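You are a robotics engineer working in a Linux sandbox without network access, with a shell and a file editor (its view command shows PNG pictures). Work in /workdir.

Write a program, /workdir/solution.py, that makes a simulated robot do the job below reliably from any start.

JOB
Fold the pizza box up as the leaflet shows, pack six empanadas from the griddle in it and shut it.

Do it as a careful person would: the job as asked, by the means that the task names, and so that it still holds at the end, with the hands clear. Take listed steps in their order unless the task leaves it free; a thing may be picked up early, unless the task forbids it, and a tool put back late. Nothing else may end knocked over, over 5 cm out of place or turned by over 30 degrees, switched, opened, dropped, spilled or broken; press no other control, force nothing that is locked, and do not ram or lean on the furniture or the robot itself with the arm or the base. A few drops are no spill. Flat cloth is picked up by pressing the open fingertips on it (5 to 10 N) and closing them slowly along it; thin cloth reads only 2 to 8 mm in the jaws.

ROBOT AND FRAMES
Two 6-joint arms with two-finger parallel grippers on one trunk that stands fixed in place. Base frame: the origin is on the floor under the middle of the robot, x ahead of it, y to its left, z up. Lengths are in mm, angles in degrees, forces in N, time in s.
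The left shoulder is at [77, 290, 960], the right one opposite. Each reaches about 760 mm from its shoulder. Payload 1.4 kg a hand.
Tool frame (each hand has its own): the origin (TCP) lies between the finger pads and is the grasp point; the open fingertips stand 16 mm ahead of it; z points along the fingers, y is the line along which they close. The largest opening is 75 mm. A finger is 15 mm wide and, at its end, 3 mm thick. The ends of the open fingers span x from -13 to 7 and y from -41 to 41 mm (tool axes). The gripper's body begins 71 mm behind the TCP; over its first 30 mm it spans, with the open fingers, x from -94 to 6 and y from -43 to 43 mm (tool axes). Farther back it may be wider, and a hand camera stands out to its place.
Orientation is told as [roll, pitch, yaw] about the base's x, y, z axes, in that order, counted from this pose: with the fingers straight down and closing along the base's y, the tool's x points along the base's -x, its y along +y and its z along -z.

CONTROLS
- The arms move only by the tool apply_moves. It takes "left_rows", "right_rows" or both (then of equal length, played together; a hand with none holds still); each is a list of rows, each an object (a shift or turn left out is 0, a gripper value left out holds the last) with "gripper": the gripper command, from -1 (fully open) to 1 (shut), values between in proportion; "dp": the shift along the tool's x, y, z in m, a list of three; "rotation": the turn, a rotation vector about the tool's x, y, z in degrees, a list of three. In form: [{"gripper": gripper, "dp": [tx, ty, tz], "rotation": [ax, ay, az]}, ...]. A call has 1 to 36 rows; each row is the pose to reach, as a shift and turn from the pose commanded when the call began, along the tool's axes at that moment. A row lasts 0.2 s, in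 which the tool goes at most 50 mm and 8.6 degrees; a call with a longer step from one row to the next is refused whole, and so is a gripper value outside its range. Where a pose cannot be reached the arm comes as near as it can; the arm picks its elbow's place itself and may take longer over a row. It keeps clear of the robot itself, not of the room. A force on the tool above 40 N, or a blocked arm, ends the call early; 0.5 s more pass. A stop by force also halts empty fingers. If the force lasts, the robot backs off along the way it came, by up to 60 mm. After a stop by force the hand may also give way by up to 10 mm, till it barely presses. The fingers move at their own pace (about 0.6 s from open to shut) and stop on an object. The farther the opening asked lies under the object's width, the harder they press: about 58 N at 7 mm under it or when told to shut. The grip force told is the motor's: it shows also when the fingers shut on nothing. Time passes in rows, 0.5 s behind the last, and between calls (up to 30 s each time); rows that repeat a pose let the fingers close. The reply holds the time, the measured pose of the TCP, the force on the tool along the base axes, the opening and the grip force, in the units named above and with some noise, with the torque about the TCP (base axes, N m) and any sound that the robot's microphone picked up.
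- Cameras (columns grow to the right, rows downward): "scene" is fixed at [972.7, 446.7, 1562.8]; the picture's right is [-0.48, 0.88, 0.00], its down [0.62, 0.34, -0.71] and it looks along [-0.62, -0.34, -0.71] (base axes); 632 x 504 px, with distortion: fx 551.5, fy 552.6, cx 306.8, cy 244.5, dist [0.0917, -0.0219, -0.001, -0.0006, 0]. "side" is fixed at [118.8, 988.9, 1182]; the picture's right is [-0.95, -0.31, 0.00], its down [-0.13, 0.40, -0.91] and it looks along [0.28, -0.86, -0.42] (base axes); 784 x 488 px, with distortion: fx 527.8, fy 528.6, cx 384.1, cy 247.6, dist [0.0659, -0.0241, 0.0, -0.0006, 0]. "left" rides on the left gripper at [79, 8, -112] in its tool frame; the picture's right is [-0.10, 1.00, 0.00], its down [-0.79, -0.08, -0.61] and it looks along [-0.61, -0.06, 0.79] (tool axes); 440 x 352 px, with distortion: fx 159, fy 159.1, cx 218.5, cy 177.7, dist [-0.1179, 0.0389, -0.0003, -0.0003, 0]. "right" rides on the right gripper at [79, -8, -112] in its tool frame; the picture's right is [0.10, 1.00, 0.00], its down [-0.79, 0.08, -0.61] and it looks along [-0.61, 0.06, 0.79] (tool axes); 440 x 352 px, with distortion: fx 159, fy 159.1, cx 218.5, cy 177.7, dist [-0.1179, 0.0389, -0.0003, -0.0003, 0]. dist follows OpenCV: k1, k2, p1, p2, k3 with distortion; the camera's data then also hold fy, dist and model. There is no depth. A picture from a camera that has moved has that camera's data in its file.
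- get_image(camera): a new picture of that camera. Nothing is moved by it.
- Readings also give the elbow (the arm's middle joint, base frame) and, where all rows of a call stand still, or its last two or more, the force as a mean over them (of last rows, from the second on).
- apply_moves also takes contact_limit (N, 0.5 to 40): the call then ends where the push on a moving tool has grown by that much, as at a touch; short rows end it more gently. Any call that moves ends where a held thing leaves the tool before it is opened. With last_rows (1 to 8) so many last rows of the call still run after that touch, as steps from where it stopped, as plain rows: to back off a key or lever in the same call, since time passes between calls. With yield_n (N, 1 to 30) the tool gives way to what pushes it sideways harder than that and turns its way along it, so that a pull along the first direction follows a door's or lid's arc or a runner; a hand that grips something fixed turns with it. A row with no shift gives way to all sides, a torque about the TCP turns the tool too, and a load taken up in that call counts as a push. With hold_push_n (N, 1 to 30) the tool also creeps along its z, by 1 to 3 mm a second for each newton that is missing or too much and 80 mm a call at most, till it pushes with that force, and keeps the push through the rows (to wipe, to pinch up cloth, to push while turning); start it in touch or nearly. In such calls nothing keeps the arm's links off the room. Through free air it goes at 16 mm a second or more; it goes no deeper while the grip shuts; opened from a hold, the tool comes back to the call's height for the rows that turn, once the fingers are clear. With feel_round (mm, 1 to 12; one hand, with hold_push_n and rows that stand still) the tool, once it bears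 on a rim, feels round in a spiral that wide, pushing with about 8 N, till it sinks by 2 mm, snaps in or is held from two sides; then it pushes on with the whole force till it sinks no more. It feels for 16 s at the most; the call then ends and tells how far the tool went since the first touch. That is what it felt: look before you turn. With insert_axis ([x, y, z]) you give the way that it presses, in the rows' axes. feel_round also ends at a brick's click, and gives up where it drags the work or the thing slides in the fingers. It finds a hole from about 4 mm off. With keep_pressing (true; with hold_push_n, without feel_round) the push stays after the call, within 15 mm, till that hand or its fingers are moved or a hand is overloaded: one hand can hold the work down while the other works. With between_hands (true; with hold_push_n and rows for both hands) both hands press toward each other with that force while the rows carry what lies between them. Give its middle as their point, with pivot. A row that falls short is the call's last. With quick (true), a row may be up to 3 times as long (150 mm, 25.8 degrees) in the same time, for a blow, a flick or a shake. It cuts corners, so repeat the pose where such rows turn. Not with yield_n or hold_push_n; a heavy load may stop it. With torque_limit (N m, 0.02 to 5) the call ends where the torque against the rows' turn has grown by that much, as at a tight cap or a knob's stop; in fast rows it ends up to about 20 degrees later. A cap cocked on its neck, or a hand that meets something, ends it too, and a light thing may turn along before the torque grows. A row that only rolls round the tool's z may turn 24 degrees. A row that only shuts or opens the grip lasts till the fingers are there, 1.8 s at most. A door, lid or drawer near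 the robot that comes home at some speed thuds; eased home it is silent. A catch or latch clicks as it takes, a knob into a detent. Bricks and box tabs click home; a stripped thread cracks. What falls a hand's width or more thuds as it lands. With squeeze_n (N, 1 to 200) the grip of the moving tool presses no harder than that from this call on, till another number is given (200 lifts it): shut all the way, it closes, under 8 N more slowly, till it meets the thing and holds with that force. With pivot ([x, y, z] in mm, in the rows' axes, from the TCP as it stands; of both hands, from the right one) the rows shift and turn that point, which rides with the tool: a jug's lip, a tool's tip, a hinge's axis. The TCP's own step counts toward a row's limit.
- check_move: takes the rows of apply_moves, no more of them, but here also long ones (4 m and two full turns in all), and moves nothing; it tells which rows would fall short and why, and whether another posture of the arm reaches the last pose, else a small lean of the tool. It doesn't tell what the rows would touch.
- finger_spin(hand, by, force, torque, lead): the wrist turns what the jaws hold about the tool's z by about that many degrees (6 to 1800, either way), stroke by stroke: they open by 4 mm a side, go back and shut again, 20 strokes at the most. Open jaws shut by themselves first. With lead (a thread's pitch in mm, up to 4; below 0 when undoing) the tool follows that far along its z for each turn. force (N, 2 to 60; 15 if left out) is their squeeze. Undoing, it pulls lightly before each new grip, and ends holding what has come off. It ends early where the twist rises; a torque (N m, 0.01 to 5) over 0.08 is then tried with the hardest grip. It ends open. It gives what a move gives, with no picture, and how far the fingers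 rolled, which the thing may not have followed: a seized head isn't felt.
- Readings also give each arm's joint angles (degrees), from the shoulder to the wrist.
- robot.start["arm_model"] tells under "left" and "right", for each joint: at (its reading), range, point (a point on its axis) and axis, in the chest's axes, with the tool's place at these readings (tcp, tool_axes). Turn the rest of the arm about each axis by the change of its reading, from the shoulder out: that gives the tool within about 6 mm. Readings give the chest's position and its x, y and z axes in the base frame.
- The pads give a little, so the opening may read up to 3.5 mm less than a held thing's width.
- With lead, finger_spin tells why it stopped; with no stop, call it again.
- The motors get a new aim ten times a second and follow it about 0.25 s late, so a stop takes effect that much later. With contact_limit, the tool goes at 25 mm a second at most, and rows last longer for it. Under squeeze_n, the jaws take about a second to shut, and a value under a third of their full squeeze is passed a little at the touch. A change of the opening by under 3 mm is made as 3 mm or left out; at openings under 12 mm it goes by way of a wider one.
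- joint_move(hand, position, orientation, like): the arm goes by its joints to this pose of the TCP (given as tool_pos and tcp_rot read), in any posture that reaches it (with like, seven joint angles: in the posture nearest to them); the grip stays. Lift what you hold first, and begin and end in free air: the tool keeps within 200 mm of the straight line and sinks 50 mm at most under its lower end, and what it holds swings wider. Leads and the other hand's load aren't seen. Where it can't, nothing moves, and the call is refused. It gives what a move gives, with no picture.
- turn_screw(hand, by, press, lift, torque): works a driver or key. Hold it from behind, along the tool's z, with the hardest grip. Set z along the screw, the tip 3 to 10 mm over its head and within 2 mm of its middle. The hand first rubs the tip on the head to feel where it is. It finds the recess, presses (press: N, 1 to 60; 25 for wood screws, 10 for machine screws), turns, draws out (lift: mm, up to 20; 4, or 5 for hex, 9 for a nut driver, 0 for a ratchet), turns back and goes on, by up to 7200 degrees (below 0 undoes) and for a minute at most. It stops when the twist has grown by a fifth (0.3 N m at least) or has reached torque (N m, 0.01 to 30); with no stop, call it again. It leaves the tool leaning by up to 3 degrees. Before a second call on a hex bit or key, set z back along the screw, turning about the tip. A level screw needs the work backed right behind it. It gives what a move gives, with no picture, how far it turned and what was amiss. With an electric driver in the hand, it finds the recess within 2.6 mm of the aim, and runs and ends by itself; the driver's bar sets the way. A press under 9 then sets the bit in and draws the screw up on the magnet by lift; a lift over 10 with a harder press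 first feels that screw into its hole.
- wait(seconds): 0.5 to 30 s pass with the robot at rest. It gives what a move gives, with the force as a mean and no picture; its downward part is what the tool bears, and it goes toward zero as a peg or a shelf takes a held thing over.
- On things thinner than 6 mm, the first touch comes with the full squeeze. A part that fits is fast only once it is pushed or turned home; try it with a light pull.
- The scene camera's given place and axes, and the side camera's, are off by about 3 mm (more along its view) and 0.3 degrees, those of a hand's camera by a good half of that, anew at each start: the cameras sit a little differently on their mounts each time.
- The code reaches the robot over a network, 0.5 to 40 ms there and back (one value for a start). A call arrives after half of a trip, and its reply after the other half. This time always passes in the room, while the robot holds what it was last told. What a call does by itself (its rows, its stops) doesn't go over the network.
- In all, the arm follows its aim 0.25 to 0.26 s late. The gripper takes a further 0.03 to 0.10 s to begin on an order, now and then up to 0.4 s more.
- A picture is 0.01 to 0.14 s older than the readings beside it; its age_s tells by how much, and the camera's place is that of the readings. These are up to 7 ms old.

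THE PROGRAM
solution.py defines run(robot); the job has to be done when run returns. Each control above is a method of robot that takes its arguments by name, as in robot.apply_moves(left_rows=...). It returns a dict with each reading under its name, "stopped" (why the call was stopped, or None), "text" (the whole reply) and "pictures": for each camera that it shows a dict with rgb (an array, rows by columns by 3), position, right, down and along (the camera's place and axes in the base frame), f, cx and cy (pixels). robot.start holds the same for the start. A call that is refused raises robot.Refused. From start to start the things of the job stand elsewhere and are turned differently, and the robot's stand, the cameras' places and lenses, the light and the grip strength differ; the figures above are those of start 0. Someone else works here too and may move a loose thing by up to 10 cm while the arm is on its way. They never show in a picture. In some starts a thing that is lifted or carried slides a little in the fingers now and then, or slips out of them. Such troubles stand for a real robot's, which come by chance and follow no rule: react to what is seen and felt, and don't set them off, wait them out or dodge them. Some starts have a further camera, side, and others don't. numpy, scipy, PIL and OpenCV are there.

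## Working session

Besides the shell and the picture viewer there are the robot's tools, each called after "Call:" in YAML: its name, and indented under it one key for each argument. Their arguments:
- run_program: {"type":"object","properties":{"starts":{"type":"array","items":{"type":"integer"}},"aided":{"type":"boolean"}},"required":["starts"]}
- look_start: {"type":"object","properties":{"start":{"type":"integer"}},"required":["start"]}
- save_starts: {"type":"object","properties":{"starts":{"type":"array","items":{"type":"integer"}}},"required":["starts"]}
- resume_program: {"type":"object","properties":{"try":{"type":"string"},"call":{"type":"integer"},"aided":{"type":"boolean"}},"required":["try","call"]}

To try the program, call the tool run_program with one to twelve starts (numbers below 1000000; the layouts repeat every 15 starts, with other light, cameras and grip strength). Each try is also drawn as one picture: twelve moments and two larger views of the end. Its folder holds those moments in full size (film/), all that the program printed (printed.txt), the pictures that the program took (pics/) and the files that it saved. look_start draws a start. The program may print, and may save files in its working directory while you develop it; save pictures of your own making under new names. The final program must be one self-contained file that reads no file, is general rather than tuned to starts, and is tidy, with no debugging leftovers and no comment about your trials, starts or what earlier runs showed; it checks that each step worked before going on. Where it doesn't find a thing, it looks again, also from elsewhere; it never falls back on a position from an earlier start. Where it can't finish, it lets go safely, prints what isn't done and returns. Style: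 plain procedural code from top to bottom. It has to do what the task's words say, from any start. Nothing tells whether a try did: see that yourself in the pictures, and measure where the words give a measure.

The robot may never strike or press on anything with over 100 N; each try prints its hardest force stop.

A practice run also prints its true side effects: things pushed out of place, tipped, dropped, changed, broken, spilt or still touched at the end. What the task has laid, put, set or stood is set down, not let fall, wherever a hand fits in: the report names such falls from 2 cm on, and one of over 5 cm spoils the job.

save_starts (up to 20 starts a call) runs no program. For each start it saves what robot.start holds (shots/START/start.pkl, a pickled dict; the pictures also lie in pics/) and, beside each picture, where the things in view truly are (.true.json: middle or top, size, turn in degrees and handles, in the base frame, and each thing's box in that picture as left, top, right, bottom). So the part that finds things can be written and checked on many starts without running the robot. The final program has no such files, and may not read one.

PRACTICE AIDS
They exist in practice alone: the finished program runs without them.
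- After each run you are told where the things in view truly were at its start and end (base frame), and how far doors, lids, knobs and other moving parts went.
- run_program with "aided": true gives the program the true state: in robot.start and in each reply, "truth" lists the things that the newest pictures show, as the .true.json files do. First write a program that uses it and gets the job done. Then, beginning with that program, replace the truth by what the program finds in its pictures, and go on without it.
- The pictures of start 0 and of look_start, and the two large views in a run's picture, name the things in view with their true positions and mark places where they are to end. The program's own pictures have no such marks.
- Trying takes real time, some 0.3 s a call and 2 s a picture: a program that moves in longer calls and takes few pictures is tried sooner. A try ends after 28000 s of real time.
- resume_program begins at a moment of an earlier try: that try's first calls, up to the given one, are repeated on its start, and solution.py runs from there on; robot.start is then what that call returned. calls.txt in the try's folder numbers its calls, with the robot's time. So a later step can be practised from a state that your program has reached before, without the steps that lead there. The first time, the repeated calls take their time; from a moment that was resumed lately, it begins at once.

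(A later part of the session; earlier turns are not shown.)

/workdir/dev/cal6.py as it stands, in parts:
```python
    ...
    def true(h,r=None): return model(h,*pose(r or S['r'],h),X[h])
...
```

```bash
cd /workdir; ls dev runs | head -80; cat dev/base.py
```

```text
dev:
__pycache__
base.py
cal6.py
calfit.py
ex.py
fold.py
geo.py
k2.py
kfit.py
mont.py
out
pnp.py
tipv.py
x6.pkl

runs:
002_start6
003_start6
004_start6
005_start6
006_start6
007_start6
008_start6
009_start6
010_start6
011_start6
012_start6
013_start6
014_start6
015_start6
016_start6
017_start6
018_start6
019_start6
020_start6
021_start6
022_start6
023_start6
024_start6
025_start6
import numpy as np, pickle
from scipy.spatial.transform import Rotation as Rot
np.set_printoptions(precision=1,suppress=True,linewidth=200)
R0=np.diag([-1.,1,-1])
def rpy2R(r): return Rot.from_euler('xyz',r,degrees=True).as_matrix()@R0
def R2rpy(R): return Rot.from_matrix(R@R0.T).as_euler('xyz',degrees=True)
def rx(a): a=np.radians(a);c,s=np.cos(a),np.sin(a);return np.array([[1,0,0],[0,c,-s],[0,s,c]])
def ry(a): a=np.radians(a);c,s=np.cos(a),np.sin(a);return np.array([[c,0,s],[0,1,0],[-s,0,c]])
def rz(a): a=np.radians(a);c,s=np.cos(a),np.sin(a);return np.array([[c,-s,0],[s,c,0],[0,0,1]])
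SG={'left':-1,'right':1}
LO=np.array([-148,-88,2,-88,2,-118.]);HI=np.array([173,118,175,88,178,118.])
def fk(h,q,full=False):
    m=SG[h]; A=rz(m*q[0]); sh=np.array([60,-300*m,960.])+A@[20,0,0]
    el=sh+A@ry(q[1])@[0,0,264]; wr=el+A@ry(q[1]+q[2]-13.75)@[0,0,252.2]
    B=A@ry(q[1]+q[2]+q[3]); W=wr+B@[0,0,74]
    R=B@rx(m*(q[4]-90))@rz(m*q[5]); p=W+R@[44,0,166.3]
    return (p,R,sh,el,wr,W,A,B) if full else (p,R)
def ik(h,p,R):
    m=SG[h]; W=p-R@[44,0,166.3]; d=W-[60,-300*m,960.]
    az=np.degrees(np.arctan2(d[1],d[0])); L=rz(-az)@R
    z=L[:,2]; b=-np.degrees(np.arcsin(np.clip(z[1],-1,1))); a=np.degrees(np.arctan2(z[0],z[2]))%360
    M=(ry(a)@rx(b)).T@L; c=np.degrees(np.arctan2(M[1,0],M[0,0]))
    r=np.hypot(d[0],d[1])-20-74*np.sin(np.radians(a)); zz=d[2]-74*np.cos(np.radians(a))
    D=np.hypot(r,zz); ce=(D*D-264**2-252.2**2)/(2*264*252.2)
    ce=min(ce,1)
    e=np.arccos(max(ce,-1)); q2=np.degrees(np.arctan2(r,zz)-np.arctan2(252.2*np.sin(e),264+252.2*np.cos(e)))
    q3=np.degrees(e)+13.75
    return np.array([m*az,q2,q3,a-q2-q3,90+m*b,m*c])
def margin(h,p,R):
    q=ik(h,np.array(p,float),R)
    if q is None: return -99
    return min((q-LO).min(),(HI-q).min(),q[2]-25)
def joints(r,h): return np.array(r[h+'_joint angles'])[[0,1,3,4,5,6]]
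def pose(r,h): return np.array(r[h+'_tool_pos']),rpy2R(r[h+'_tcp_rot'])
cmd={};S={}
def init(robot):
    S['robot']=robot; S['r']=robot.start; S['log']=[]
    for h in('left','right'): cmd[h]=pose(robot.start,h)
def rows_for(h,way,step,turn):
    p0,Ra=cmd[h]; out=[]; pa,Rl=p0,Ra
    for w in way:
        p,R=np.array(w[0],float),w[1]; g=w[2] if len(w)>2 else None
        rv=Rot.from_matrix(Rl.T@R).as_rotvec()
        n=int(max(1,np.ceil(np.linalg.norm(p-pa)/step),np.ceil(np.degrees(np.linalg.norm(rv))/turn)))
        for i in range(1,n+1):
            out.append((pa+(p-pa)*i/n,Rl@Rot.from_rotvec(rv*i/n).as_matrix(),g))
        pa,Rl=p,R
    return out
def play(ways,step=30,turn=7,quiet=False,**kw):
    seq={h:rows_for(h,w,step,turn) for h,w in ways.items()}
    n=max(len(s) for s in seq.values())
    for s in seq.values(): s+= [s[-1]]*(n-len(s))
    for k in range(0,n,36):
        arg={}
        for h,s in seq.items():
            p0,Ra=cmd[h]; rows=[]
            for p,R,g in s[k:k+36]:
                row=dict(dp=(Ra.T@(p-p0)/1000).tolist(),rotation=Rot.from_matrix(Ra.T@R).as_rotvec(degrees=True).tolist())
                if g is not None: row['gripper']=float(g)
                rows.append(row)
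            arg[h+'_rows']=rows; cmd[h]=s[k:k+36][-1][:2]
        r=S['r']=S['robot'].apply_moves(**arg,**kw)
        if r['stopped'] or 'out of reach' in r['text']:
            for h in seq: cmd[h]=pose(r,h)
            break
    S.setdefault('all',[]).append((dict(cmd),{k:v for k,v in r.items() if k not in('pictures',)}))
    if not quiet:
        for h in seq:
            p,R=pose(r,h)
            print(h[0],'cmd',cmd[h][0],'err',p-cmd[h][0],np.degrees(Rot.from_matrix(R@cmd[h][1].T).as_rotvec()),'F',r[h+'_wrist_force'],'w',r[h+'_gripper_width'],r[h+'_grasp_force'],[l for l in r['text'].split('\n') if 'sound' in l or 'hear' in l])
    return r
def go(h,p,R,g=None,**kw): return play({h:[(p,R,g)]},**kw)
def snap(c,tag=''):
    r=S['robot'].get_image(camera=c)
    S['log'].append(dict(tag=tag,cam=c,pic=r['pictures'][c],r={k:v for k,v in S['r'].items() if k!='pictures'},truth=r.get('truth'),cmd=dict(cmd)))
    return r['pictures'][c]
def save(): pickle.dump(S['log'],open('log.pkl','wb')); pickle.dump(S.get('all'),open('all.pkl','wb'))
KP=np.array([80,80,80,10,10,10.])
def jac(h,q):
    p,R,sh,el,wr,W,A,Bm=fk(h,q,True); m=SG[h]
    ax=[(np.array([60,-300*m,960.]),m*np.array([0,0,1.])),(sh,A[:,1]),(el,A[:,1]),(wr,A[:,1]),(W,m*Bm[:,0]),(W,m*R[:,2])]
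    return np.array([np.r_[np.cross(a,(p-o)/1000),a] for o,a in ax]).T
def loaded(h,p,R,F,M):
    q=ik(h,p,R); return fk(h,q+np.degrees(jac(h,q).T@np.r_[F,M]/KP))
def wrench(h):
    q=ik(h,*pose(S['r'],h)); return np.linalg.solve(jac(h,q).T,KP*np.radians(ik(h,*cmd[h])-q))
```

```bash
cd /workdir; cat dev/ex.py; cat dev/fold.py; cat solution.py
```

```text
import sys
from cal6 import *
import base
from geo import boxpose
LOG=open('log.txt','w',buffering=1)
import builtins
def plog(*a): builtins.print(*a,file=LOG)
base.print=plog
B={}
class Far(Exception): pass
SHORT={'left side':'LS','right side':'RS','left front ear':'LFE','right front ear':'RFE','left back ear':'LBE','right back ear':'RBE','front wall':'FW','wall top':'WT','inner wall':'IW','back wall':'BW','lid':'LID','left lid wing':'LW','right lid wing':'RW'}
def state(tag=''):
    T=S['r']['truth']; b=[t for t in T if t['name']=='pizza box']
    plog('  >',tag,'t',S['r']['clock'],(b[0]['centre'],b[0]['yaw'],b[0]['tilt']) if b else None,' '.join('%s=%.0f'%(SHORT.get(t['name'][10:],t['name'][10:]),t['now']) for t in T if 'now' in t))
def setbox(c=None,yaw=None):
    if c is None:
        T={t['name']:t for t in S['r']['truth']}; P=[];Q=[]
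        for n,uv in(('',(0,0)),(' left side',(-101.5,0)),(' right side',(101.5,0)),(' front wall',(0,-101.5)),(' back wall',(0,101.5))):
            t=T.get('pizza box'+n)
            if t: P.append(uv);Q.append(t.get('pivot',t['centre'])[:2])
        if T.get('pizza box back wall',{'now':0})['now']<1 and T.get('pizza box lid',{'now':0})['now']<1:
            for n,uv in((' lid',(0,154)),(' lid flap',(0,346))):
                t=T.get('pizza box'+n)
                if t: P.append(uv);Q.append(t['pivot'][:2])
        if len(P)<2: plog('nobox'); return
        P=np.array(P,float)@[1,1j];Q=np.array(Q)@[1,1j]; a=np.angle(((Q-Q.mean())*np.conj(P-P.mean())).sum())
        if abs(P-P.mean()).max()<60 and 'pizza box' in T: a=np.radians(T['pizza box']['yaw'])
        z=Q.mean()-P.mean()*np.exp(1j*a); c=[z.real,z.imag]; yaw=np.degrees(a)
    B['c']=np.array([c[0],c[1],740.]);B['R']=rz(yaw)
def ori(psi,roll=0,pitch=0): return rz(psi)@rx(roll)@ry(pitch)@R0
def W(h,tip,R,w=None,f=0,g=None,F=None,F2=None):
    "tip: box coords of pad tip of finger f (+1/-1, 0 middle) at opening w"
    Rw=B['R']@R; p=B['c']+B['R']@np.array(tip,float)-Rw@[0,f*(w or 0)/2,16]
    a,A=reading(h,p,Rw)
    if margin(h,a,A)<0: plog('MARGIN',h,np.round(tip),ik(h,a,A)); raise Far()
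    if F is not None:
        Fa=B['R']@np.array(F,float); Fb=B['R']@np.array(F2 if F2 is not None else [0,0,0],float)
        a,A=loaded(h,a,A,Fa+Fb,(np.cross(Rw@[0,f*(w or 0)/2,16],Fa)+np.cross(Rw@[0,-f*(w or 0)/2,16],Fb))/1000)
    if margin(h,a,A)<0: plog('MARGIN',h,np.round(tip),ik(h,a,A)); raise Far()
    return a,A,(g if g is not None else None if w is None else 1-w/37.5)
def tips(h):
    p,R=true(h); w=S['r'][h+'_gripper_width']
    plog('    tips',h[0],*[(p+R@[0,f*w/2,16]-B['c'])@B['R'] for f in(-1,1)])
def mv(h,*ws,tag=None,**kw):
    r=play({h:[W(h,*w) for w in ws]},quiet=True,**kw); brief([h],tag); chk(r); return r
def mv2(wl,wr,tag='',**kw):
    r=play({'left':[W('left',*w) for w in wl],'right':[W('right',*w) for w in wr]},quiet=True,**kw); brief(['left','right'],tag); chk(r); return r
PREV={}
def chk(r):
    if 'out of reach' in r['text'] or (r['stopped'] and 'left the tool' not in r['stopped']): raise Far()
def brief(hs,tag=''):
    r=S['r']; s=str(tag)+': '
    for h in hs:
        p,R=true(h); w=r[h+'_gripper_width']; t=[(p+R@[0,f*w/2,16]-B['c'])@B['R'] for f in(-1,1)]
        s+='%s %s%s F%s w%.0f/%.1f '%(h[0],t[0].round().astype(int),t[1].round().astype(int) if w>3 else '',(wrench(h)[:3]@B['R']).round().astype(int),w,r[h+'_grasp_force'])
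    now={}; angle('')
    for t in r['truth']:
        if t['name']=='pizza box': now['box']='%.0f,%.0f,%.0f/%.0f/%.0f'%(*t['centre'],t['yaw'],t['tilt'])
        if 'now' in t: now[SHORT.get(t['name'][10:],t['name'][10:])]=int(round(t['now']))
    if r['stopped'] or 'out of reach' in r['text']: tag=tag or ''
    if tag is None: return
    s+=' '.join('%s=%s'%(k,v) for k,v in now.items() if PREV.get(k,0)!=v); PREV.update(now)
    if tag!=None: plog(s,*[l[:90] for l in r['text'].split('\n') if l and not l.startswith(('stops so far','clock','left_','right_','chest','left joints','right joints'))])
def wait(t,tag=None):
    S['r']=S['robot'].wait(seconds=t); brief([],tag)
def boxnow():
    b=[t for t in S['r']['truth'] if t['name']=='pizza box'][0]; return (np.array(b['centre'])-B['c'])@B['R']
def drag(h,at,d,psi=0,z=-3):
    at=np.array(at,float); d=np.array(d,float); R=ori(psi)
    mv(h,([*at,100],R,75),([*at,12],R,75)); mv(h,([*at,z],R,75),step=4)
    c=at.copy()
    for i in range(8):
        e=d-boxnow()[:2]
        if np.linalg.norm(e)<2.5: break
        c=c+e; mv(h,([*c,z],R,75),step=10)
    p,_=true(h); t=(p-B['c'])@B['R']
    mv(h,([t[0],t[1],z],R,75)); mv(h,([t[0],t[1],100],R,75)); snap(h); wait(.5); setbox()
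ANG={}
def angle(name):
    for t in S['r']['truth']:
        if 'now' in t: ANG[t['name'][10:]]=t['now']
    return ANG.get(name,0)
from ex import *
Z=np.array([0,0,-1.])
def G(w): return 1-w/37.5
sin=lambda a: np.sin(np.radians(a)); cos=lambda a: np.cos(np.radians(a))
def shift(h,at,d,psi=0):
    at=np.array([*at,3.]); d=np.array([*d,0.]); R=ori(psi); n=d/np.linalg.norm(d)
    mv(h,(at+[0,0,70],R,75),(at+[0,0,10],R,75),(at,R,75,0,None,8*Z),step=15)
    mv(h,(at+d,R,75,0,None,8*Z+5*n),step=10)
    mv(h,(at+d,R,75,0,None,8*Z),(at+d+[0,0,70],R,75),step=15); snap(h); wait(.5); setbox()
class Flap:
    def __init__(s,h,hinge,psi,name,L,pitch=0,flip=1):
        s.h,s.name,s.L=h,name,L; s.e=np.array([*hinge,0.]); s.d=rz(psi)@[0,1,0]; s.o=flip
        s.O=lambda a: ori(psi,a,pitch)@rz(0 if flip>0 else 180); s.zt=6*abs(sin(pitch))
    def P(s,x,z): return s.e+x*s.d+[0,0,z+s.zt]
def crack(f,D=22,sq=16,top=24,turn=5):
    h,O,o,L=f.h,f.O,f.o,f.L; x=L*cos(angle(f.name))+4
    mv(h,(f.P(x-75,70),O(0),75,-o),squeeze_n=sq)
    mv(h,(f.P(x-75,14),O(-2.3),75,-o),(f.P(x-75,2),O(-2.3),75,-o,None,D*Z,2*Z),step=12)
    mv(h,(f.P(x-75,2),O(-2.3),70,-o,0.0,D*Z,2*Z),tag='close')
    w=S['r'][h+'_gripper_width']
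    mv(h,(f.P(x-75,2),O(top),w-2,-o,0.,D*Z),turn=turn,tag='crack')
    mv(h,(f.P(x-75,2),O(top),75,-o,None,5*Z),(f.P(x-75,8),O(0),75,-o),(f.P(x-75,70),O(0),75,-o),turn=8); snap(h); wait(.5,'rest'); setbox()
def grab(f,sq=30,al=42):
    h,O,o,L=f.h,f.O,f.o,f.L; t0=angle(f.name); s=min(28,L*sin(t0)-1); plog('--- grab',f.name,t0,s)
    X=lambda t: L*cos(t)+1.5*sin(t); Zt=lambda t: 1.5+L*sin(t)-1.5*cos(t)-s; Wd=lambda t: s*cos(t)/sin(t)+3/sin(t)
    mv(h,(f.P(X(t0)+5,70),O(0),75,o),squeeze_n=sq)
    mv(h,(f.P(X(t0)+5,max(Zt(t0),0)),O(-3),75,o,None,1*Z),step=15,tag='in')
    w0=min(70,Wd(t0)+2)
    mv(h,(f.P(X(t0),max(Zt(t0),0)),O(-3),w0,o,None,1*Z),(f.P(X(t0)-1,max(Zt(t0),0)),O(-3),w0,o,None,1*Z),step=3,tag='near')
    ts=t0+(90-t0)*np.linspace(0,1,9)[1:]**1.5; way=[(f.P(X(t),Zt(t)),O(0),Wd(t),o,G(Wd(t)-2) if t<80 else 1,2*Z) for t in ts]
    mv(h,*way[:3],tag='th%.0f'%ts[2]); mv(h,*way[3:6],tag='th%.0f'%ts[5]); mv(h,*way[6:],way[-1],tag='th90')
    r=L-s; T=lambda t,r=r: f.P(r*cos(t)+1.5*sin(t),1.5+r*sin(t)-1.5*cos(t))
    mv(h,*[(T(90+a),O(a),3,o,1,3*Z) for a in np.linspace(0,al,8)[1:]],tag='rolled',turn=8); snap(h)
    t=90+al; zt=T(t)[2]-f.zt; way=[]
    for a in np.linspace(al,np.degrees(np.arcsin((zt-7)/75)),6):
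        way.append((T(t),O(a),min(75,(zt-7)/sin(a)),o,None,8*Z))
    mv(h,*way,turn=8,tag='opened')
    way=[(T(x),O(np.degrees(np.arcsin(max(0,T(x)[2]-f.zt-7)/75))),75,o,None,12*Z) for x in np.linspace(t,178,7)[1:]]
    mv(h,*way,turn=8,tag='flat'); snap(h)
    mv(h,*[(T(x,r),O(12),75,o) for x in(150,120,100)],(f.P(40,r),O(5),75,o),(f.P(40,90),O(0),75,o),turn=8,step=15); snap(h); wait(.5,'rest'); setbox()
def foldup(f,goal=80):
    plog('=====',f.name)
    for i in range(5):
        a=angle(f.name)
        if a>goal: break
        crack(f) if a<13 else grab(f)
import sys; sys.path.insert(0,'/workdir/dev')
from fold import *
def run(robot):
    init(robot); setbox(); h='left'
    try:
        foldup(Flap(h,(0,346),0,'lid flap',44.3))
        foldup(Flap(h,(97.1,255),-90,'right lid wing',44))
    except Far: pass
    save()
```

View /workdir/start0/pics/000_scene.png

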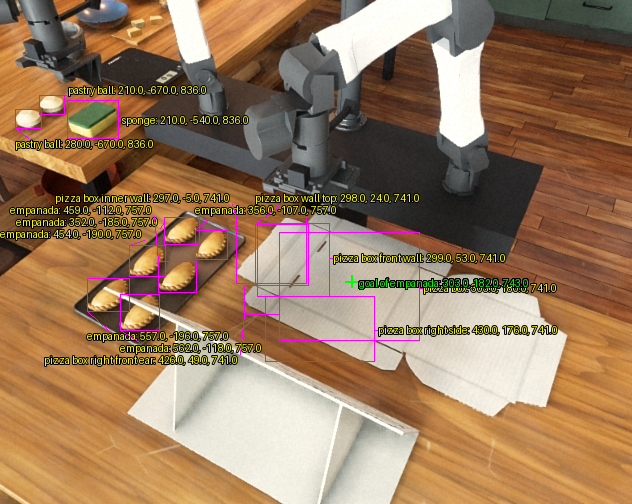

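```bash
cd /workdir; cat dev/cal6.py dev/pnp.py dev/geo.py; python3 -c "
import json
d=json.load(open('shots/6/pics/000_scene.true.json')) if __import__('os').path.exists('shots/6/pics/000_scene.true.json') else None
print(json.dumps(d)[:6000])
"; ls shots/6 shots/6/pics
```

```text
from base import *
from scipy.optimize import least_squares
def grav(h,q):
    p,R,sh,el,wr,W,A,B=fk(h,q,True); ms=[((sh+el)/2,1.3),((el+wr)/2,1.0),((wr+W)/2,0.8),(W+R@[0,0,70],0.9)]
    return np.array([sum(np.cross(c-o,[0,0,-m*9.81e-3])@ax for c,m in ms[k:]) for o,ax,k in((sh,A[:,1],0),(el,A[:,1],1),(wr,A[:,1],2),(W,B[:,0]*SG[h],3))])
def model(h,pt,Rt,x):
    q=ik(h,pt,Rt); q2=q+x[:6]; q2[1:5]+=grav(h,q)*x[6:10]
    p,R=fk(h,q2); p=p+R@x[10:13]; R=R@Rot.from_rotvec(x[13:16],degrees=True).as_matrix()
    Q=Rot.from_rotvec(x[19:22],degrees=True).as_matrix(); return Q@(p-[400,150,743])+[400,150,743]+x[16:19],Q@R
def fitmodel(D,h):
    dd=[d for d in D if d['h']==h]
    def res(x):
        o=[]
        for d in dd:
            p,R=model(h,d['pt'],d['Rt'],x); o.append(np.r_[p-d['ph'],4*Rot.from_matrix(R@d['Rh'].T).as_rotvec(degrees=True)])
        return np.r_[np.ravel(o),x*0.2]
    return least_squares(res,np.zeros(22)).x
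if __name__=='__main__':
    D=pickle.load(open('../runs/003_start6/cal.pkl','rb'))
    pickle.dump({h:fitmodel(D,h) for h in('left','right')},open('x6.pkl','wb'))
else:
    X=pickle.load(open('/workdir/dev/x6.pkl','rb'))
    def true(h,r=None): return model(h,*pose(r or S['r'],h),X[h])
    def reading(h,p,R):
        a,A=np.array(p,float),R
        for _ in range(3):
            b,B=model(h,a,A,X[h]); a=a+p-b; A=R@B.T@A
        return a,A
import numpy as np,cv2,pickle,sys
from base import *
from geo import project,boxpose
from scipy.optimize import least_squares
HALF=[(0,390.3),(81,390.3),(92,348),(98.5,348),(98.5,341),(141,324),(141,207),(133,190),(125,178),(114,166),(104,159.5),(104.5,158.5),(141.5,158.5),(151.5,138),(151.5,99),(153.3,98),(153.3,-98),(151.5,-99),(151.5,-138),(141.5,-158.5),(104.5,-158.5),(101.5,-153),(99.5,-154),(96.5,-209.5),(73,-209.5),(72,-212.5),(40,-212.5),(39,-209.5),(0,-209.5)]
POLY=np.array(HALF+[(-u,v) for u,v in HALF[-2:0:-1]],float)
def samples(step=5):
    P=[];N=[];I=[]
    for i,(a,b) in enumerate(zip(POLY,np.roll(POLY,-1,0))):
        L=np.linalg.norm(b-a)
        if L<12: continue
        t=(b-a)/L
        for s in np.linspace(3,L-3,int(L/step)): P.append(a+t*s);N.append([-t[1],t[0]]);I.append(i)
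    return np.array(P),np.array(N),np.array(I)
SP,SN,SI=samples()
def camRT(c): return np.array(c['position']),np.c_[c['right'],c['down'],c['along']]
def withRT(c,p,R): d=dict(c);d.update(position=p,right=R[:,0],down=R[:,1],along=R[:,2]);return d
def fit(cam,c,yaw,ranges=(25,18,10,6,4,3,3),dbg=None):
    Rb=rz(np.degrees(yaw)); P=np.c_[SP,0*SI+0.]@Rb.T+[c[0],c[1],743]; Q=P+np.c_[SN,0*SI]@Rb.T; T=P+np.c_[SN[:,1],-SN[:,0],0*SI]@Rb.T
    im=cam['rgb'].astype(np.float32); p,R=camRT(cam); U,_,Vt=np.linalg.svd(R);R=U@Vt
    p0,Rs=p,R
    for rg in ranges:
        cc=withRT(cam,p,R); a=project(cc,P); t=project(cc,T)-a; t/=np.linalg.norm(t,axis=1)[:,None]; n=np.c_[-t[:,1],t[:,0]]; n*=np.sign(((project(cc,Q)-a)*n).sum(1))[:,None]
        s=np.arange(-rg-4,rg+4.01,0.5); g=(a[:,None]+n[:,None]*s[None,:,None]).astype(np.float32)
        pr=cv2.remap(im,g[...,0],g[...,1],cv2.INTER_LINEAR)
        B=pr[...,2]; wood=(pr[...,0]-B)/(pr[...,0]+10)
        gr=B[:,6:-10]-B[:,10:-6]
        ok=(wood[:,16:]>0.33)&(wood[:,:-16]<0.28)&(B[:,:-16]>70)
        sc=np.where(ok,gr,0); k=sc.argmax(1); i=np.arange(len(k)); v=(sc[i,k]>15)&(k>0)&(k<sc.shape[1]-1)&((P-p)@R[:,2]>20)&(a>2).all(1)&(a<np.array(im.shape[1::-1])-3).all(1)
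        k=np.clip(k,1,sc.shape[1]-2); den=gr[i,k-1]-2*gr[i,k]+gr[i,k+1]
        off=s[8:-8][k]+0.5*np.clip(0.5*(gr[i,k-1]-gr[i,k+1])/np.where(abs(den)<1e-6,1,den),-1,1)
        m=(a+n*off[:,None])[v]; nn=n[v]
        def res(x):
            c2=withRT(cam,p0+x[:3],Rot.from_rotvec(x[3:6]/100).as_matrix()@Rs)
            return np.r_[((project(c2,P[v])-m)*nn).sum(1)+x[6],x[:3]/20*rg/6,x[3:6]/10*rg/6,x[6]*3]
        x0=np.r_[p-p0,Rot.from_matrix(R@Rs.T).as_rotvec()*100,0]
        o=least_squares(res,x0,loss='cauchy',f_scale=max(0.4,rg/8)); p=p0+o.x[:3];R=Rot.from_rotvec(o.x[3:6]/100).as_matrix()@Rs
    e=o.fun[:-7]; cov=np.linalg.inv(o.jac.T@o.jac)*0.3**2
    if dbg is not None:
        d=cv2.resize(cam['rgb'][...,::-1],None,fx=2,fy=2); 
        for q in project(withRT(cam,p,R),P[(P-p)@R[:,2]>20]): cv2.circle(d,tuple(np.clip(q*2+1,-9,2000).astype(int)),1,(0,0,255),-1)
        for q in m: cv2.circle(d,tuple((q*2+1).astype(int)),1,(255,0,0),-1)
        dbg.append(d)
    return p,R,v.sum(),np.median(abs(e)),cov,o.x[6],(SI[v],e)
def handpose(l,p,R):
    pc,Rc=camRT(l['pic']); pt,Rt=pose(l['r'],l['cam']); U,_,Vt=np.linalg.svd(Rc);Rc=U@Vt
    D=R@Rc.T; return p+D@(pt-pc),D@Rt
if __name__=='__main__':
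    L=pickle.load(open(sys.argv[1]+'/log.pkl','rb')); out=[];dbg=[]
    c,yaw=boxpose([t for l in L for t in l['truth']])
    for l in L:
        if l['tag']!='cal': continue
        h=l['cam'];p,R,n,e,cov,b,_=fit(l['pic'],c,yaw,dbg=dbg); pt,Rt=pose(l['r'],h); ph,Rh=handpose(l,p,R)
        q=joints(l['r'],h); qt=ik(h,ph,Rh)
        print(h[0],n,'%.2f %.2f'%(e,b),np.sqrt(np.diag(cov))[:3].max().round(1),'dp',ph-pt,'dr',np.degrees(Rot.from_matrix(Rh@Rt.T).as_rotvec()),'q',q.round(0),'dq',qt-q if qt is not None else None)
        out.append(dict(h=h,q=q,pt=pt,Rt=Rt,ph=ph,Rh=Rh,n=n,e=e,cov=cov,cmd=l['cmd'][h],F=l['r'][h+'_wrist_force']))
    pickle.dump(out,open(sys.argv[1]+'/cal.pkl','wb'))
    from mont import mont
    mont(dbg[::4],4,0.5,'/workdir/dev/out/a.png')
import json,pickle,numpy as np,cv2,collections
def project(cam,P):
    P=np.asarray(P,float); d=P-np.array(cam['position'])
    z=d@np.array(cam['along']); x=d@np.array(cam['right'])/z; y=d@np.array(cam['down'])/z
    k1,k2,p1,p2,k3=cam['dist']; r2=x*x+y*y; k=1+k1*r2+k2*r2*r2+k3*r2**3
    xd=x*k+2*p1*x*y+p2*(r2+2*x*x); yd=y*k+p1*(r2+2*y*y)+2*p2*x*y
    return np.stack([cam['f']*xd+cam['cx'],cam['fy']*yd+cam['cy']],-1)
def truth(i):
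    seen={}
    for c in ['scene','side','left','right']:
        for t in json.load(open(f'/workdir/shots/{i}/pics/000_{c}.true.json'))['things']:
            seen[(t['name'],tuple(t.get('centre',t.get('top'))))]=t
    return list(seen.values())
def boxpose(T):
    b=[t for t in T if t['name']=='pizza box'][0]
    c=np.array(b['centre']); yaw=np.radians(b['yaw'])
    # refine
    angs=[]
    for t in T:
        if t['name'] in('pizza box front wall','pizza box wall top','pizza box inner wall'):
            d=c-np.array(t['centre']); angs.append((np.arctan2(d[1],d[0])-np.pi/2,np.hypot(d[0],d[1])**2))
        if t['name'] in('pizza box back wall','pizza box lid','pizza box lid flap'):
            d=np.array(t['centre'])-c; angs.append((np.arctan2(d[1],d[0])-np.pi/2,np.hypot(d[0],d[1])**2))
    if angs:
        a=np.array(angs); yaw=np.average(a[:,0],weights=a[:,1])
    return c,yaw
if __name__=='__main__':
    acc=collections.defaultdict(list)
    ims=[]
    for i in range(15):
        T=truth(i); c,yaw=boxpose(T)
        R=np.array([[np.cos(yaw),-np.sin(yaw),0],[np.sin(yaw),np.cos(yaw),0],[0,0,1]])
        for t in T:
            if 'pivot' in t:
                acc[t['name']].append(np.r_[(np.array(t['centre'])-c)@R,(np.array(t['pivot'])-c)@R,np.array(t['axis'])@R,(np.array(t['handles'][0])-c)@R if 'handles' in t else [0,0,0]])
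        d=pickle.load(open(f'/workdir/shots/{i}/start.pkl','rb'))
        for cn in ['scene','side']:
            cam=d['pictures'][cn]
            u,v=np.meshgrid(np.arange(-200,200,0.5),np.arange(450,-250,-0.5))
            P=c+np.stack([u,v,0*u+1.5],-1)@R.T
            px=project(cam,P).astype(np.float32)
            ims.append(cv2.remap(cam['rgb'][...,::-1],px[...,0],px[...,1],cv2.INTER_CUBIC))
    np.set_printoptions(precision=1,suppress=True,linewidth=200)
    for k,v in acc.items(): print(k,len(v),np.mean(v,0))
    np.save('/workdir/dev/out/rect.npy',np.array(ims))
    from mont import mont
    mont(ims,10,0.22,'/workdir/dev/out/a.png',list(range(30)))
{"time_s": 0.0, "things": [{"name": "pizza box", "centre": [408.0, 156.0, 741.0], "size": [203.0, 203.0, 3.0], "yaw": 8.0, "tilt": 0, "foot_top_z": [740.0, 743.0], "box": [278, 227, 386, 298]}, {"name": "empanada", "centre": [358.0, -203.0, 757.0], "size": [83.0, 43.0, 27.0], "yaw": -6.0, "tilt": 0, "foot_top_z": [744.0, 771.0], "box": [375, 167, 407, 182]}, {"name": "pizza box inside", "top": [408.0, 158.0, 743.0], "size": [176.0, 166.0], "yaw": 8.0}, {"name": "empanada", "centre": [460.0, -205.0, 757.0], "size": [83.0, 43.0, 27.0], "yaw": 5.0, "tilt": 0, "foot_top_z": [744.0, 771.0], "box": [337, 162, 368, 176]}, {"name": "empanada", "centre": [359.0, -125.0, 757.0], "size": [83.0, 43.0, 27.0], "yaw": 3.0, "tilt": 0, "foot_top_z": [744.0, 771.0], "box": [367, 182, 402, 197]}, {"name": "empanada", "centre": [563.0, -207.0, 757.0], "size": [83.0, 43.0, 27.0], "yaw": -3.0, "tilt": 0, "foot_top_z": [744.0, 771.0], "box": [301, 156, 331, 170]}, {"name": "empanada", "centre": [462.0, -127.0, 757.0], "size": [83.0, 43.0, 27.0], "yaw": -4.0, "tilt": 0, "foot_top_z": [744.0, 771.0], "box": [329, 176, 361, 191]}, {"name": "empanada",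 "centre": [565.0, -129.0, 757.0], "size": [83.0, 43.0, 27.0], "yaw": 4.0, "tilt": 0, "foot_top_z": [744.0, 771.0], "box": [291, 169, 322, 184]}, {"name": "pizza box left side", "centre": [283.0, 138.0, 741.0], "moves": "turns", "axis": [-0.14, 0.99, 0.0], "pivot": [308.0, 142.0, 741.0], "now": 0.0, "shut_open": [90.0, 0.0], "box": [384, 236, 411, 301]}, {"name": "pizza box left front ear", "centre": [301.0, 12.0, 741.0], "handles": [[314.0, -9.0, 741.0]], "moves": "turns", "axis": [-0.99, -0.14, 0.0], "pivot": [296.0, 41.0, 741.0], "now": -0.0, "shut_open": [90.0, 0.0], "box": [388, 220, 409, 237]}, {"name": "pizza box front wall", "centre": [427.0, 30.0, 741.0], "moves": "turns", "axis": [-0.99, -0.14, 0.0], "pivot": [423.0, 56.0, 741.0], "now": -0.0, "shut_open": [90.0, 0.0], "box": [296, 214, 388, 235]}, {"name": "pizza box wall top", "centre": [431.0, 2.0, 741.0], "moves": "turns", "axis": [-0.99, -0.14, 0.0], "pivot": [430.0, 5.0, 741.0], "now": -0.0, "shut_open": [90.0, 0.0], "box": [302, 213, 386, 221]}, {"name": "pizza box inner wall", "centre": [435.0, -27.0, 741.0], "handles": [[437.0, -44.0, 741.0]], "moves": "turns", "axis": [-0.99, -0.14, 0.0], "pivot": [431.0, -2.0, 741.0], "now": 0.0, "shut_open": [90.0, 0.0], "box": [302, 201, 386, 219]}, {"name": "pizza box left back ear", "centre": [265.0, 263.0, 741.0], "handles": [[272.0, 287.0, 741.0]], "moves": "turns", "axis": [0.99, 0.14, 0.0], "pivot": [268.0, 235.0, 741.0], "now": 0.0, "shut_open": [90.0, 0.0], "box": [385, 296, 411, 323]}, {"name": "pizza box back wall", "centre": [390.0, 282.0, 741.0], "moves": "turns", "axis": [0.99, 0.14, 0.0], "pivot": [394.0, 257.0, 741.0], "now": -0.0, "shut_open": [90.0, 0.0], "box": [272, 287, 384, 318]}, {"name": "griddle", "centre": [461.0, -168.0, 745.0], "size": [170.0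, 320.0, 10.0], "yaw": -91.0, "tilt": 0, "foot_top_z": [740.0, 750.0], "box": [280, 155, 414, 207]}]}
shots/6:
pics
start.pkl

shots/6/pics:
000_left.json
000_left.png
000_left.true.json
000_right.json
000_right.png
000_right.true.json
000_scene.json
000_scene.png
000_scene.true.json
000_side.json
000_side.png
000_side.true.json
```

View /workdir/start0/pics/000_side.png

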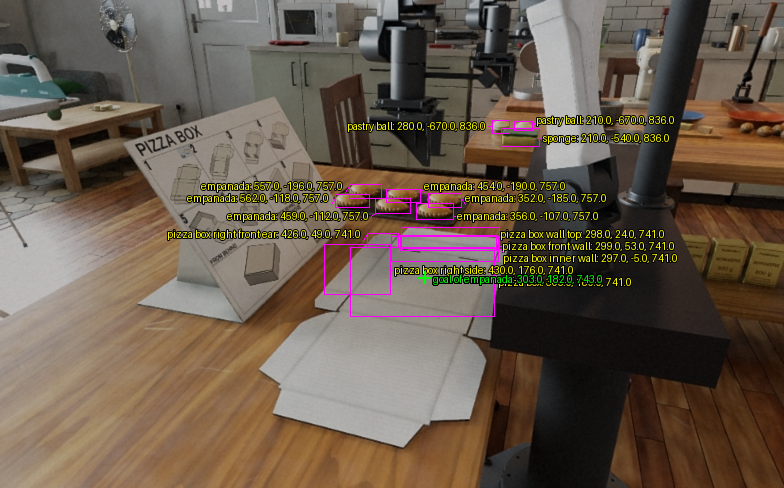

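```bash
cd /workdir; cat runs/025_start6/log.txt | cut -c1-170 | sed -n 1,90p; ls dev/out
```

```text
===== lid flap
close: l [  2 323   0][  2 390  -2] F[ -1  -1 -23] w67/15.5 box=408,158,742/8/0
crack: l [  4 328   1][  3 375  22] F[  2  -2 -20] w52/6.3 box=409,154,741/8/0 lid flap=34
rest: box=409,151,741/8/0 lid flap=16
--- grab lid flap 15.5 10.838660060266777
in: l [ -1 318   6][ -1 393   2] F[ 2  2 -2] w75/0.1 
near: l [  1 335   4][  2 387   2] F[-2  0 -1] w52/0.0 box=409,151,742/8/0
th33: l [ -2 359   8][ -2 381   8] F[3 2 0] w22/0.1 box=409,144,742/8/0 lid flap=17
th64: l [  1 360  24][  1 366  24] F[-7 -3  1] w7/0.1 box=410,139,742/8/0 lid flap=16
th90: l [  1 347  27] F[-8 -4  2] w0/44.6 
rolled: l [  0 320  18] F[ 3 -3 -2] w0/44.6 
opened: l [  2 260   2][  2 331  23] F[ 2 -3 -5] w74/0.0 box=410,122,742/7/0
flat: l [  3 254   2][  3 328   5] F[  2  -4 -11] w74/0.1 box=410,118,742/7/0 lid flap=12
rest: 
close: l [  2 320   1][  2 389  -2] F[  1   0 -23] w69/5.9 box=410,119,742/7/0
crack: l [  4 329   1][  4 373  20] F[ -1  -2 -19] w48/6.1 box=410,113,742/7/0 lid flap=46
rest: box=410,112,742/7/0 lid flap=24
--- grab lid flap 23.5 16.664583753388406
in: l [  1 317   5][  1 391   1] F[ 1  1 -1] w75/0.0 
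near: l [  0 336   2][  0 386   0] F[1 1 0] w50/0.0 
th39: l [  2 355  11][  2 379  11] F[ 1  1 -2] w24/3.4 box=409,111,742/6/0 lid flap=38
th67: l [  1 353  23][  1 363  23] F[ 0 -1 -1] w10/11.9 box=408,110,742/6/0 lid flap=63
th90: l [  2 345  27] F[-8 -4 -1] w2/34.1 box=413,114,742/7/0 lid flap=88
rolled: l [  1 326  18] F[ 3 -3 -3] w2/34.3 box=411,111,742/7/0 lid flap=130
opened: l [  2 268   2][  2 340  21] F[ 5 -3 -5] w75/0.1 box=412,93,742/7/0 lid flap=76
flat: l [  3 260   2][  3 334   5] F[  7  -3 -12] w74/0.0 box=413,88,742/7/0 lid flap=72
rest: lid flap=65
--- grab lid flap 65.2 28
in: l [  0 294  18][  0 368  14] F[ 0  2 -2] w75/0.1 
near: l [  1 343  13][  1 365  12] F[-1  1  0] w22/0.0 
th71: l [  2 350  13][  2 360  13] F[-3 -1 -1] w10/1.1 box=412,91,742/7/0 lid flap=73
th81: l [  0 350  13] F[2 0 0] w2/29.8 box=412,95,742/7/0 lid flap=90
th90: l [  0 346  13] F[ 0 -1  0] w2/30.3 box=413,91,742/7/0
rolled: l [  0 335   8] F[ 6 -5 -3] w2/30.2 box=413,88,742/7/0 lid flap=131
opened: l [  5 263   3][  5 338   9] F[-2 -3 -5] w75/0.6 box=415,73,742/7/0 lid flap=81
flat: l [  5 262   2][  5 336   2] F[  3  -3 -11] w75/0.0 lid flap=79
rest: box=414,73,742/7/0 lid flap=68
===== right lid wing
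close: l [ 69 252   0][139 252  -3] F[  4   0 -24] w70/15.5 box=415,73,742/7/0
crack: l [ 67 253   0][112 254  18] F[  3  -1 -23] w49/0.0 RW=6
rest: 
close: l [ 71 249   0][140 249  -3] F[ -5   2 -23] w69/16.1 box=417,73,742/7/0
crack: l [ 68 249  -1][122 249  21] F[  2   1 -21] w58/5.0 box=416,73,742/7/0 RW=44
rest: box=415,73,742/7/0 RW=19
--- grab right lid wing 19.4 13.615089802882943
in: l [ 66 254   6][141 254   1] F[ 3  0 -1] w75/0.0 
near: l [ 86 253   3][136 253   0] F[ 5  0 -1] w50/0.0 
th36: l [105 254  10][128 254  10] F[-4  1 -2] w23/9.3 box=411,74,742/7/0 RW=33
th65: l [ 98 255  22][109 255  22] F[-1  0 -1] w11/20.7 box=402,75,742/7/0 RW=53
th90: l [ 86 256  30] F[ 7 -1 -2] w2/42.3 box=403,77,742/7/0 RW=87
rolled: l [ 72 257  22] F[ 0 -2 -8] w2/29.3 box=411,79,742/7/0 RW=130
opened: l [  2 252   2][ 75 252  19] F[ 5  0 -5] w75/0.1 box=390,74,742/11/0 RW=68
flat: l [  1 252   1][ 75 250   4] F[  7  -1 -11] w75/0.0 box=390,74,742/12/0 RW=66
rest: box=389,74,742/12/0
--- grab right lid wing 66.4 28
in: l [ 43 255  17][117 254  13] F[ 4  0 -1] w75/0.1 
near: l [ 97 253  14][114 253  13] F[ 3  0 -1] w17/0.1 
th72: l [ 99 254  13][110 254  13] F[-3  0 -1] w11/1.8 box=388,75,742/12/0 RW=73
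th82: l [ 98 254  13] F[ 0 -1  0] w2/29.1 box=390,77,742/12/0 RW=89
th90: l [ 95 254  13] F[-2  0  0] w2/29.0 box=388,77,741/12/0
rolled: l [ 78 256   8] F[ 2 -2 -7] w2/28.7 box=382,77,742/12/0 RW=130
opened: l [  2 253   2][ 77 252   7] F[ 5 -2 -6] w75/0.1 box=363,75,742/17/0 RW=69
flat: l [  2 252   2][ 76 251   1] F[  7  -2 -12] w75/0.1 
rest: box=365,77,742/16/0 RW=68
--- grab right lid wing 68.5 28
in: l [ 42 255  20][117 255  16] F[ 5 -1 -3] w75/0.0 
near: l [ 96 252  13][112 252  12] F[2 1 0] w16/0.1 
th73: l [ 97 253  13][111 253  13] F[-4  1 -1] w14/3.8 box=364,78,742/16/0 RW=72
th82: l [ 99 254  13] F[-5  1  0] w2/40.2 box=365,79,742/16/0 RW=89
th90: l [ 95 254  13] F[-7  1  1] w2/29.7 box=364,79,742/16/0
rolled: l [ 80 256   8] F[-1 -2 -8] w2/29.5 box=359,79,742/16/0 RW=130
opened: l [  8 252   2][ 83 251   8] F[ 3 -1 -4] w75/0.0 box=340,74,742/22/0 RW=71
flat: l [  1 252   2][ 76 251   1] F[  4  -2 -12] w75/0.1 box=340,74,741/22/0 RW=70
rest: box=343,77,741/21/0
a.png
avg.png
b.png
rect.npy
```

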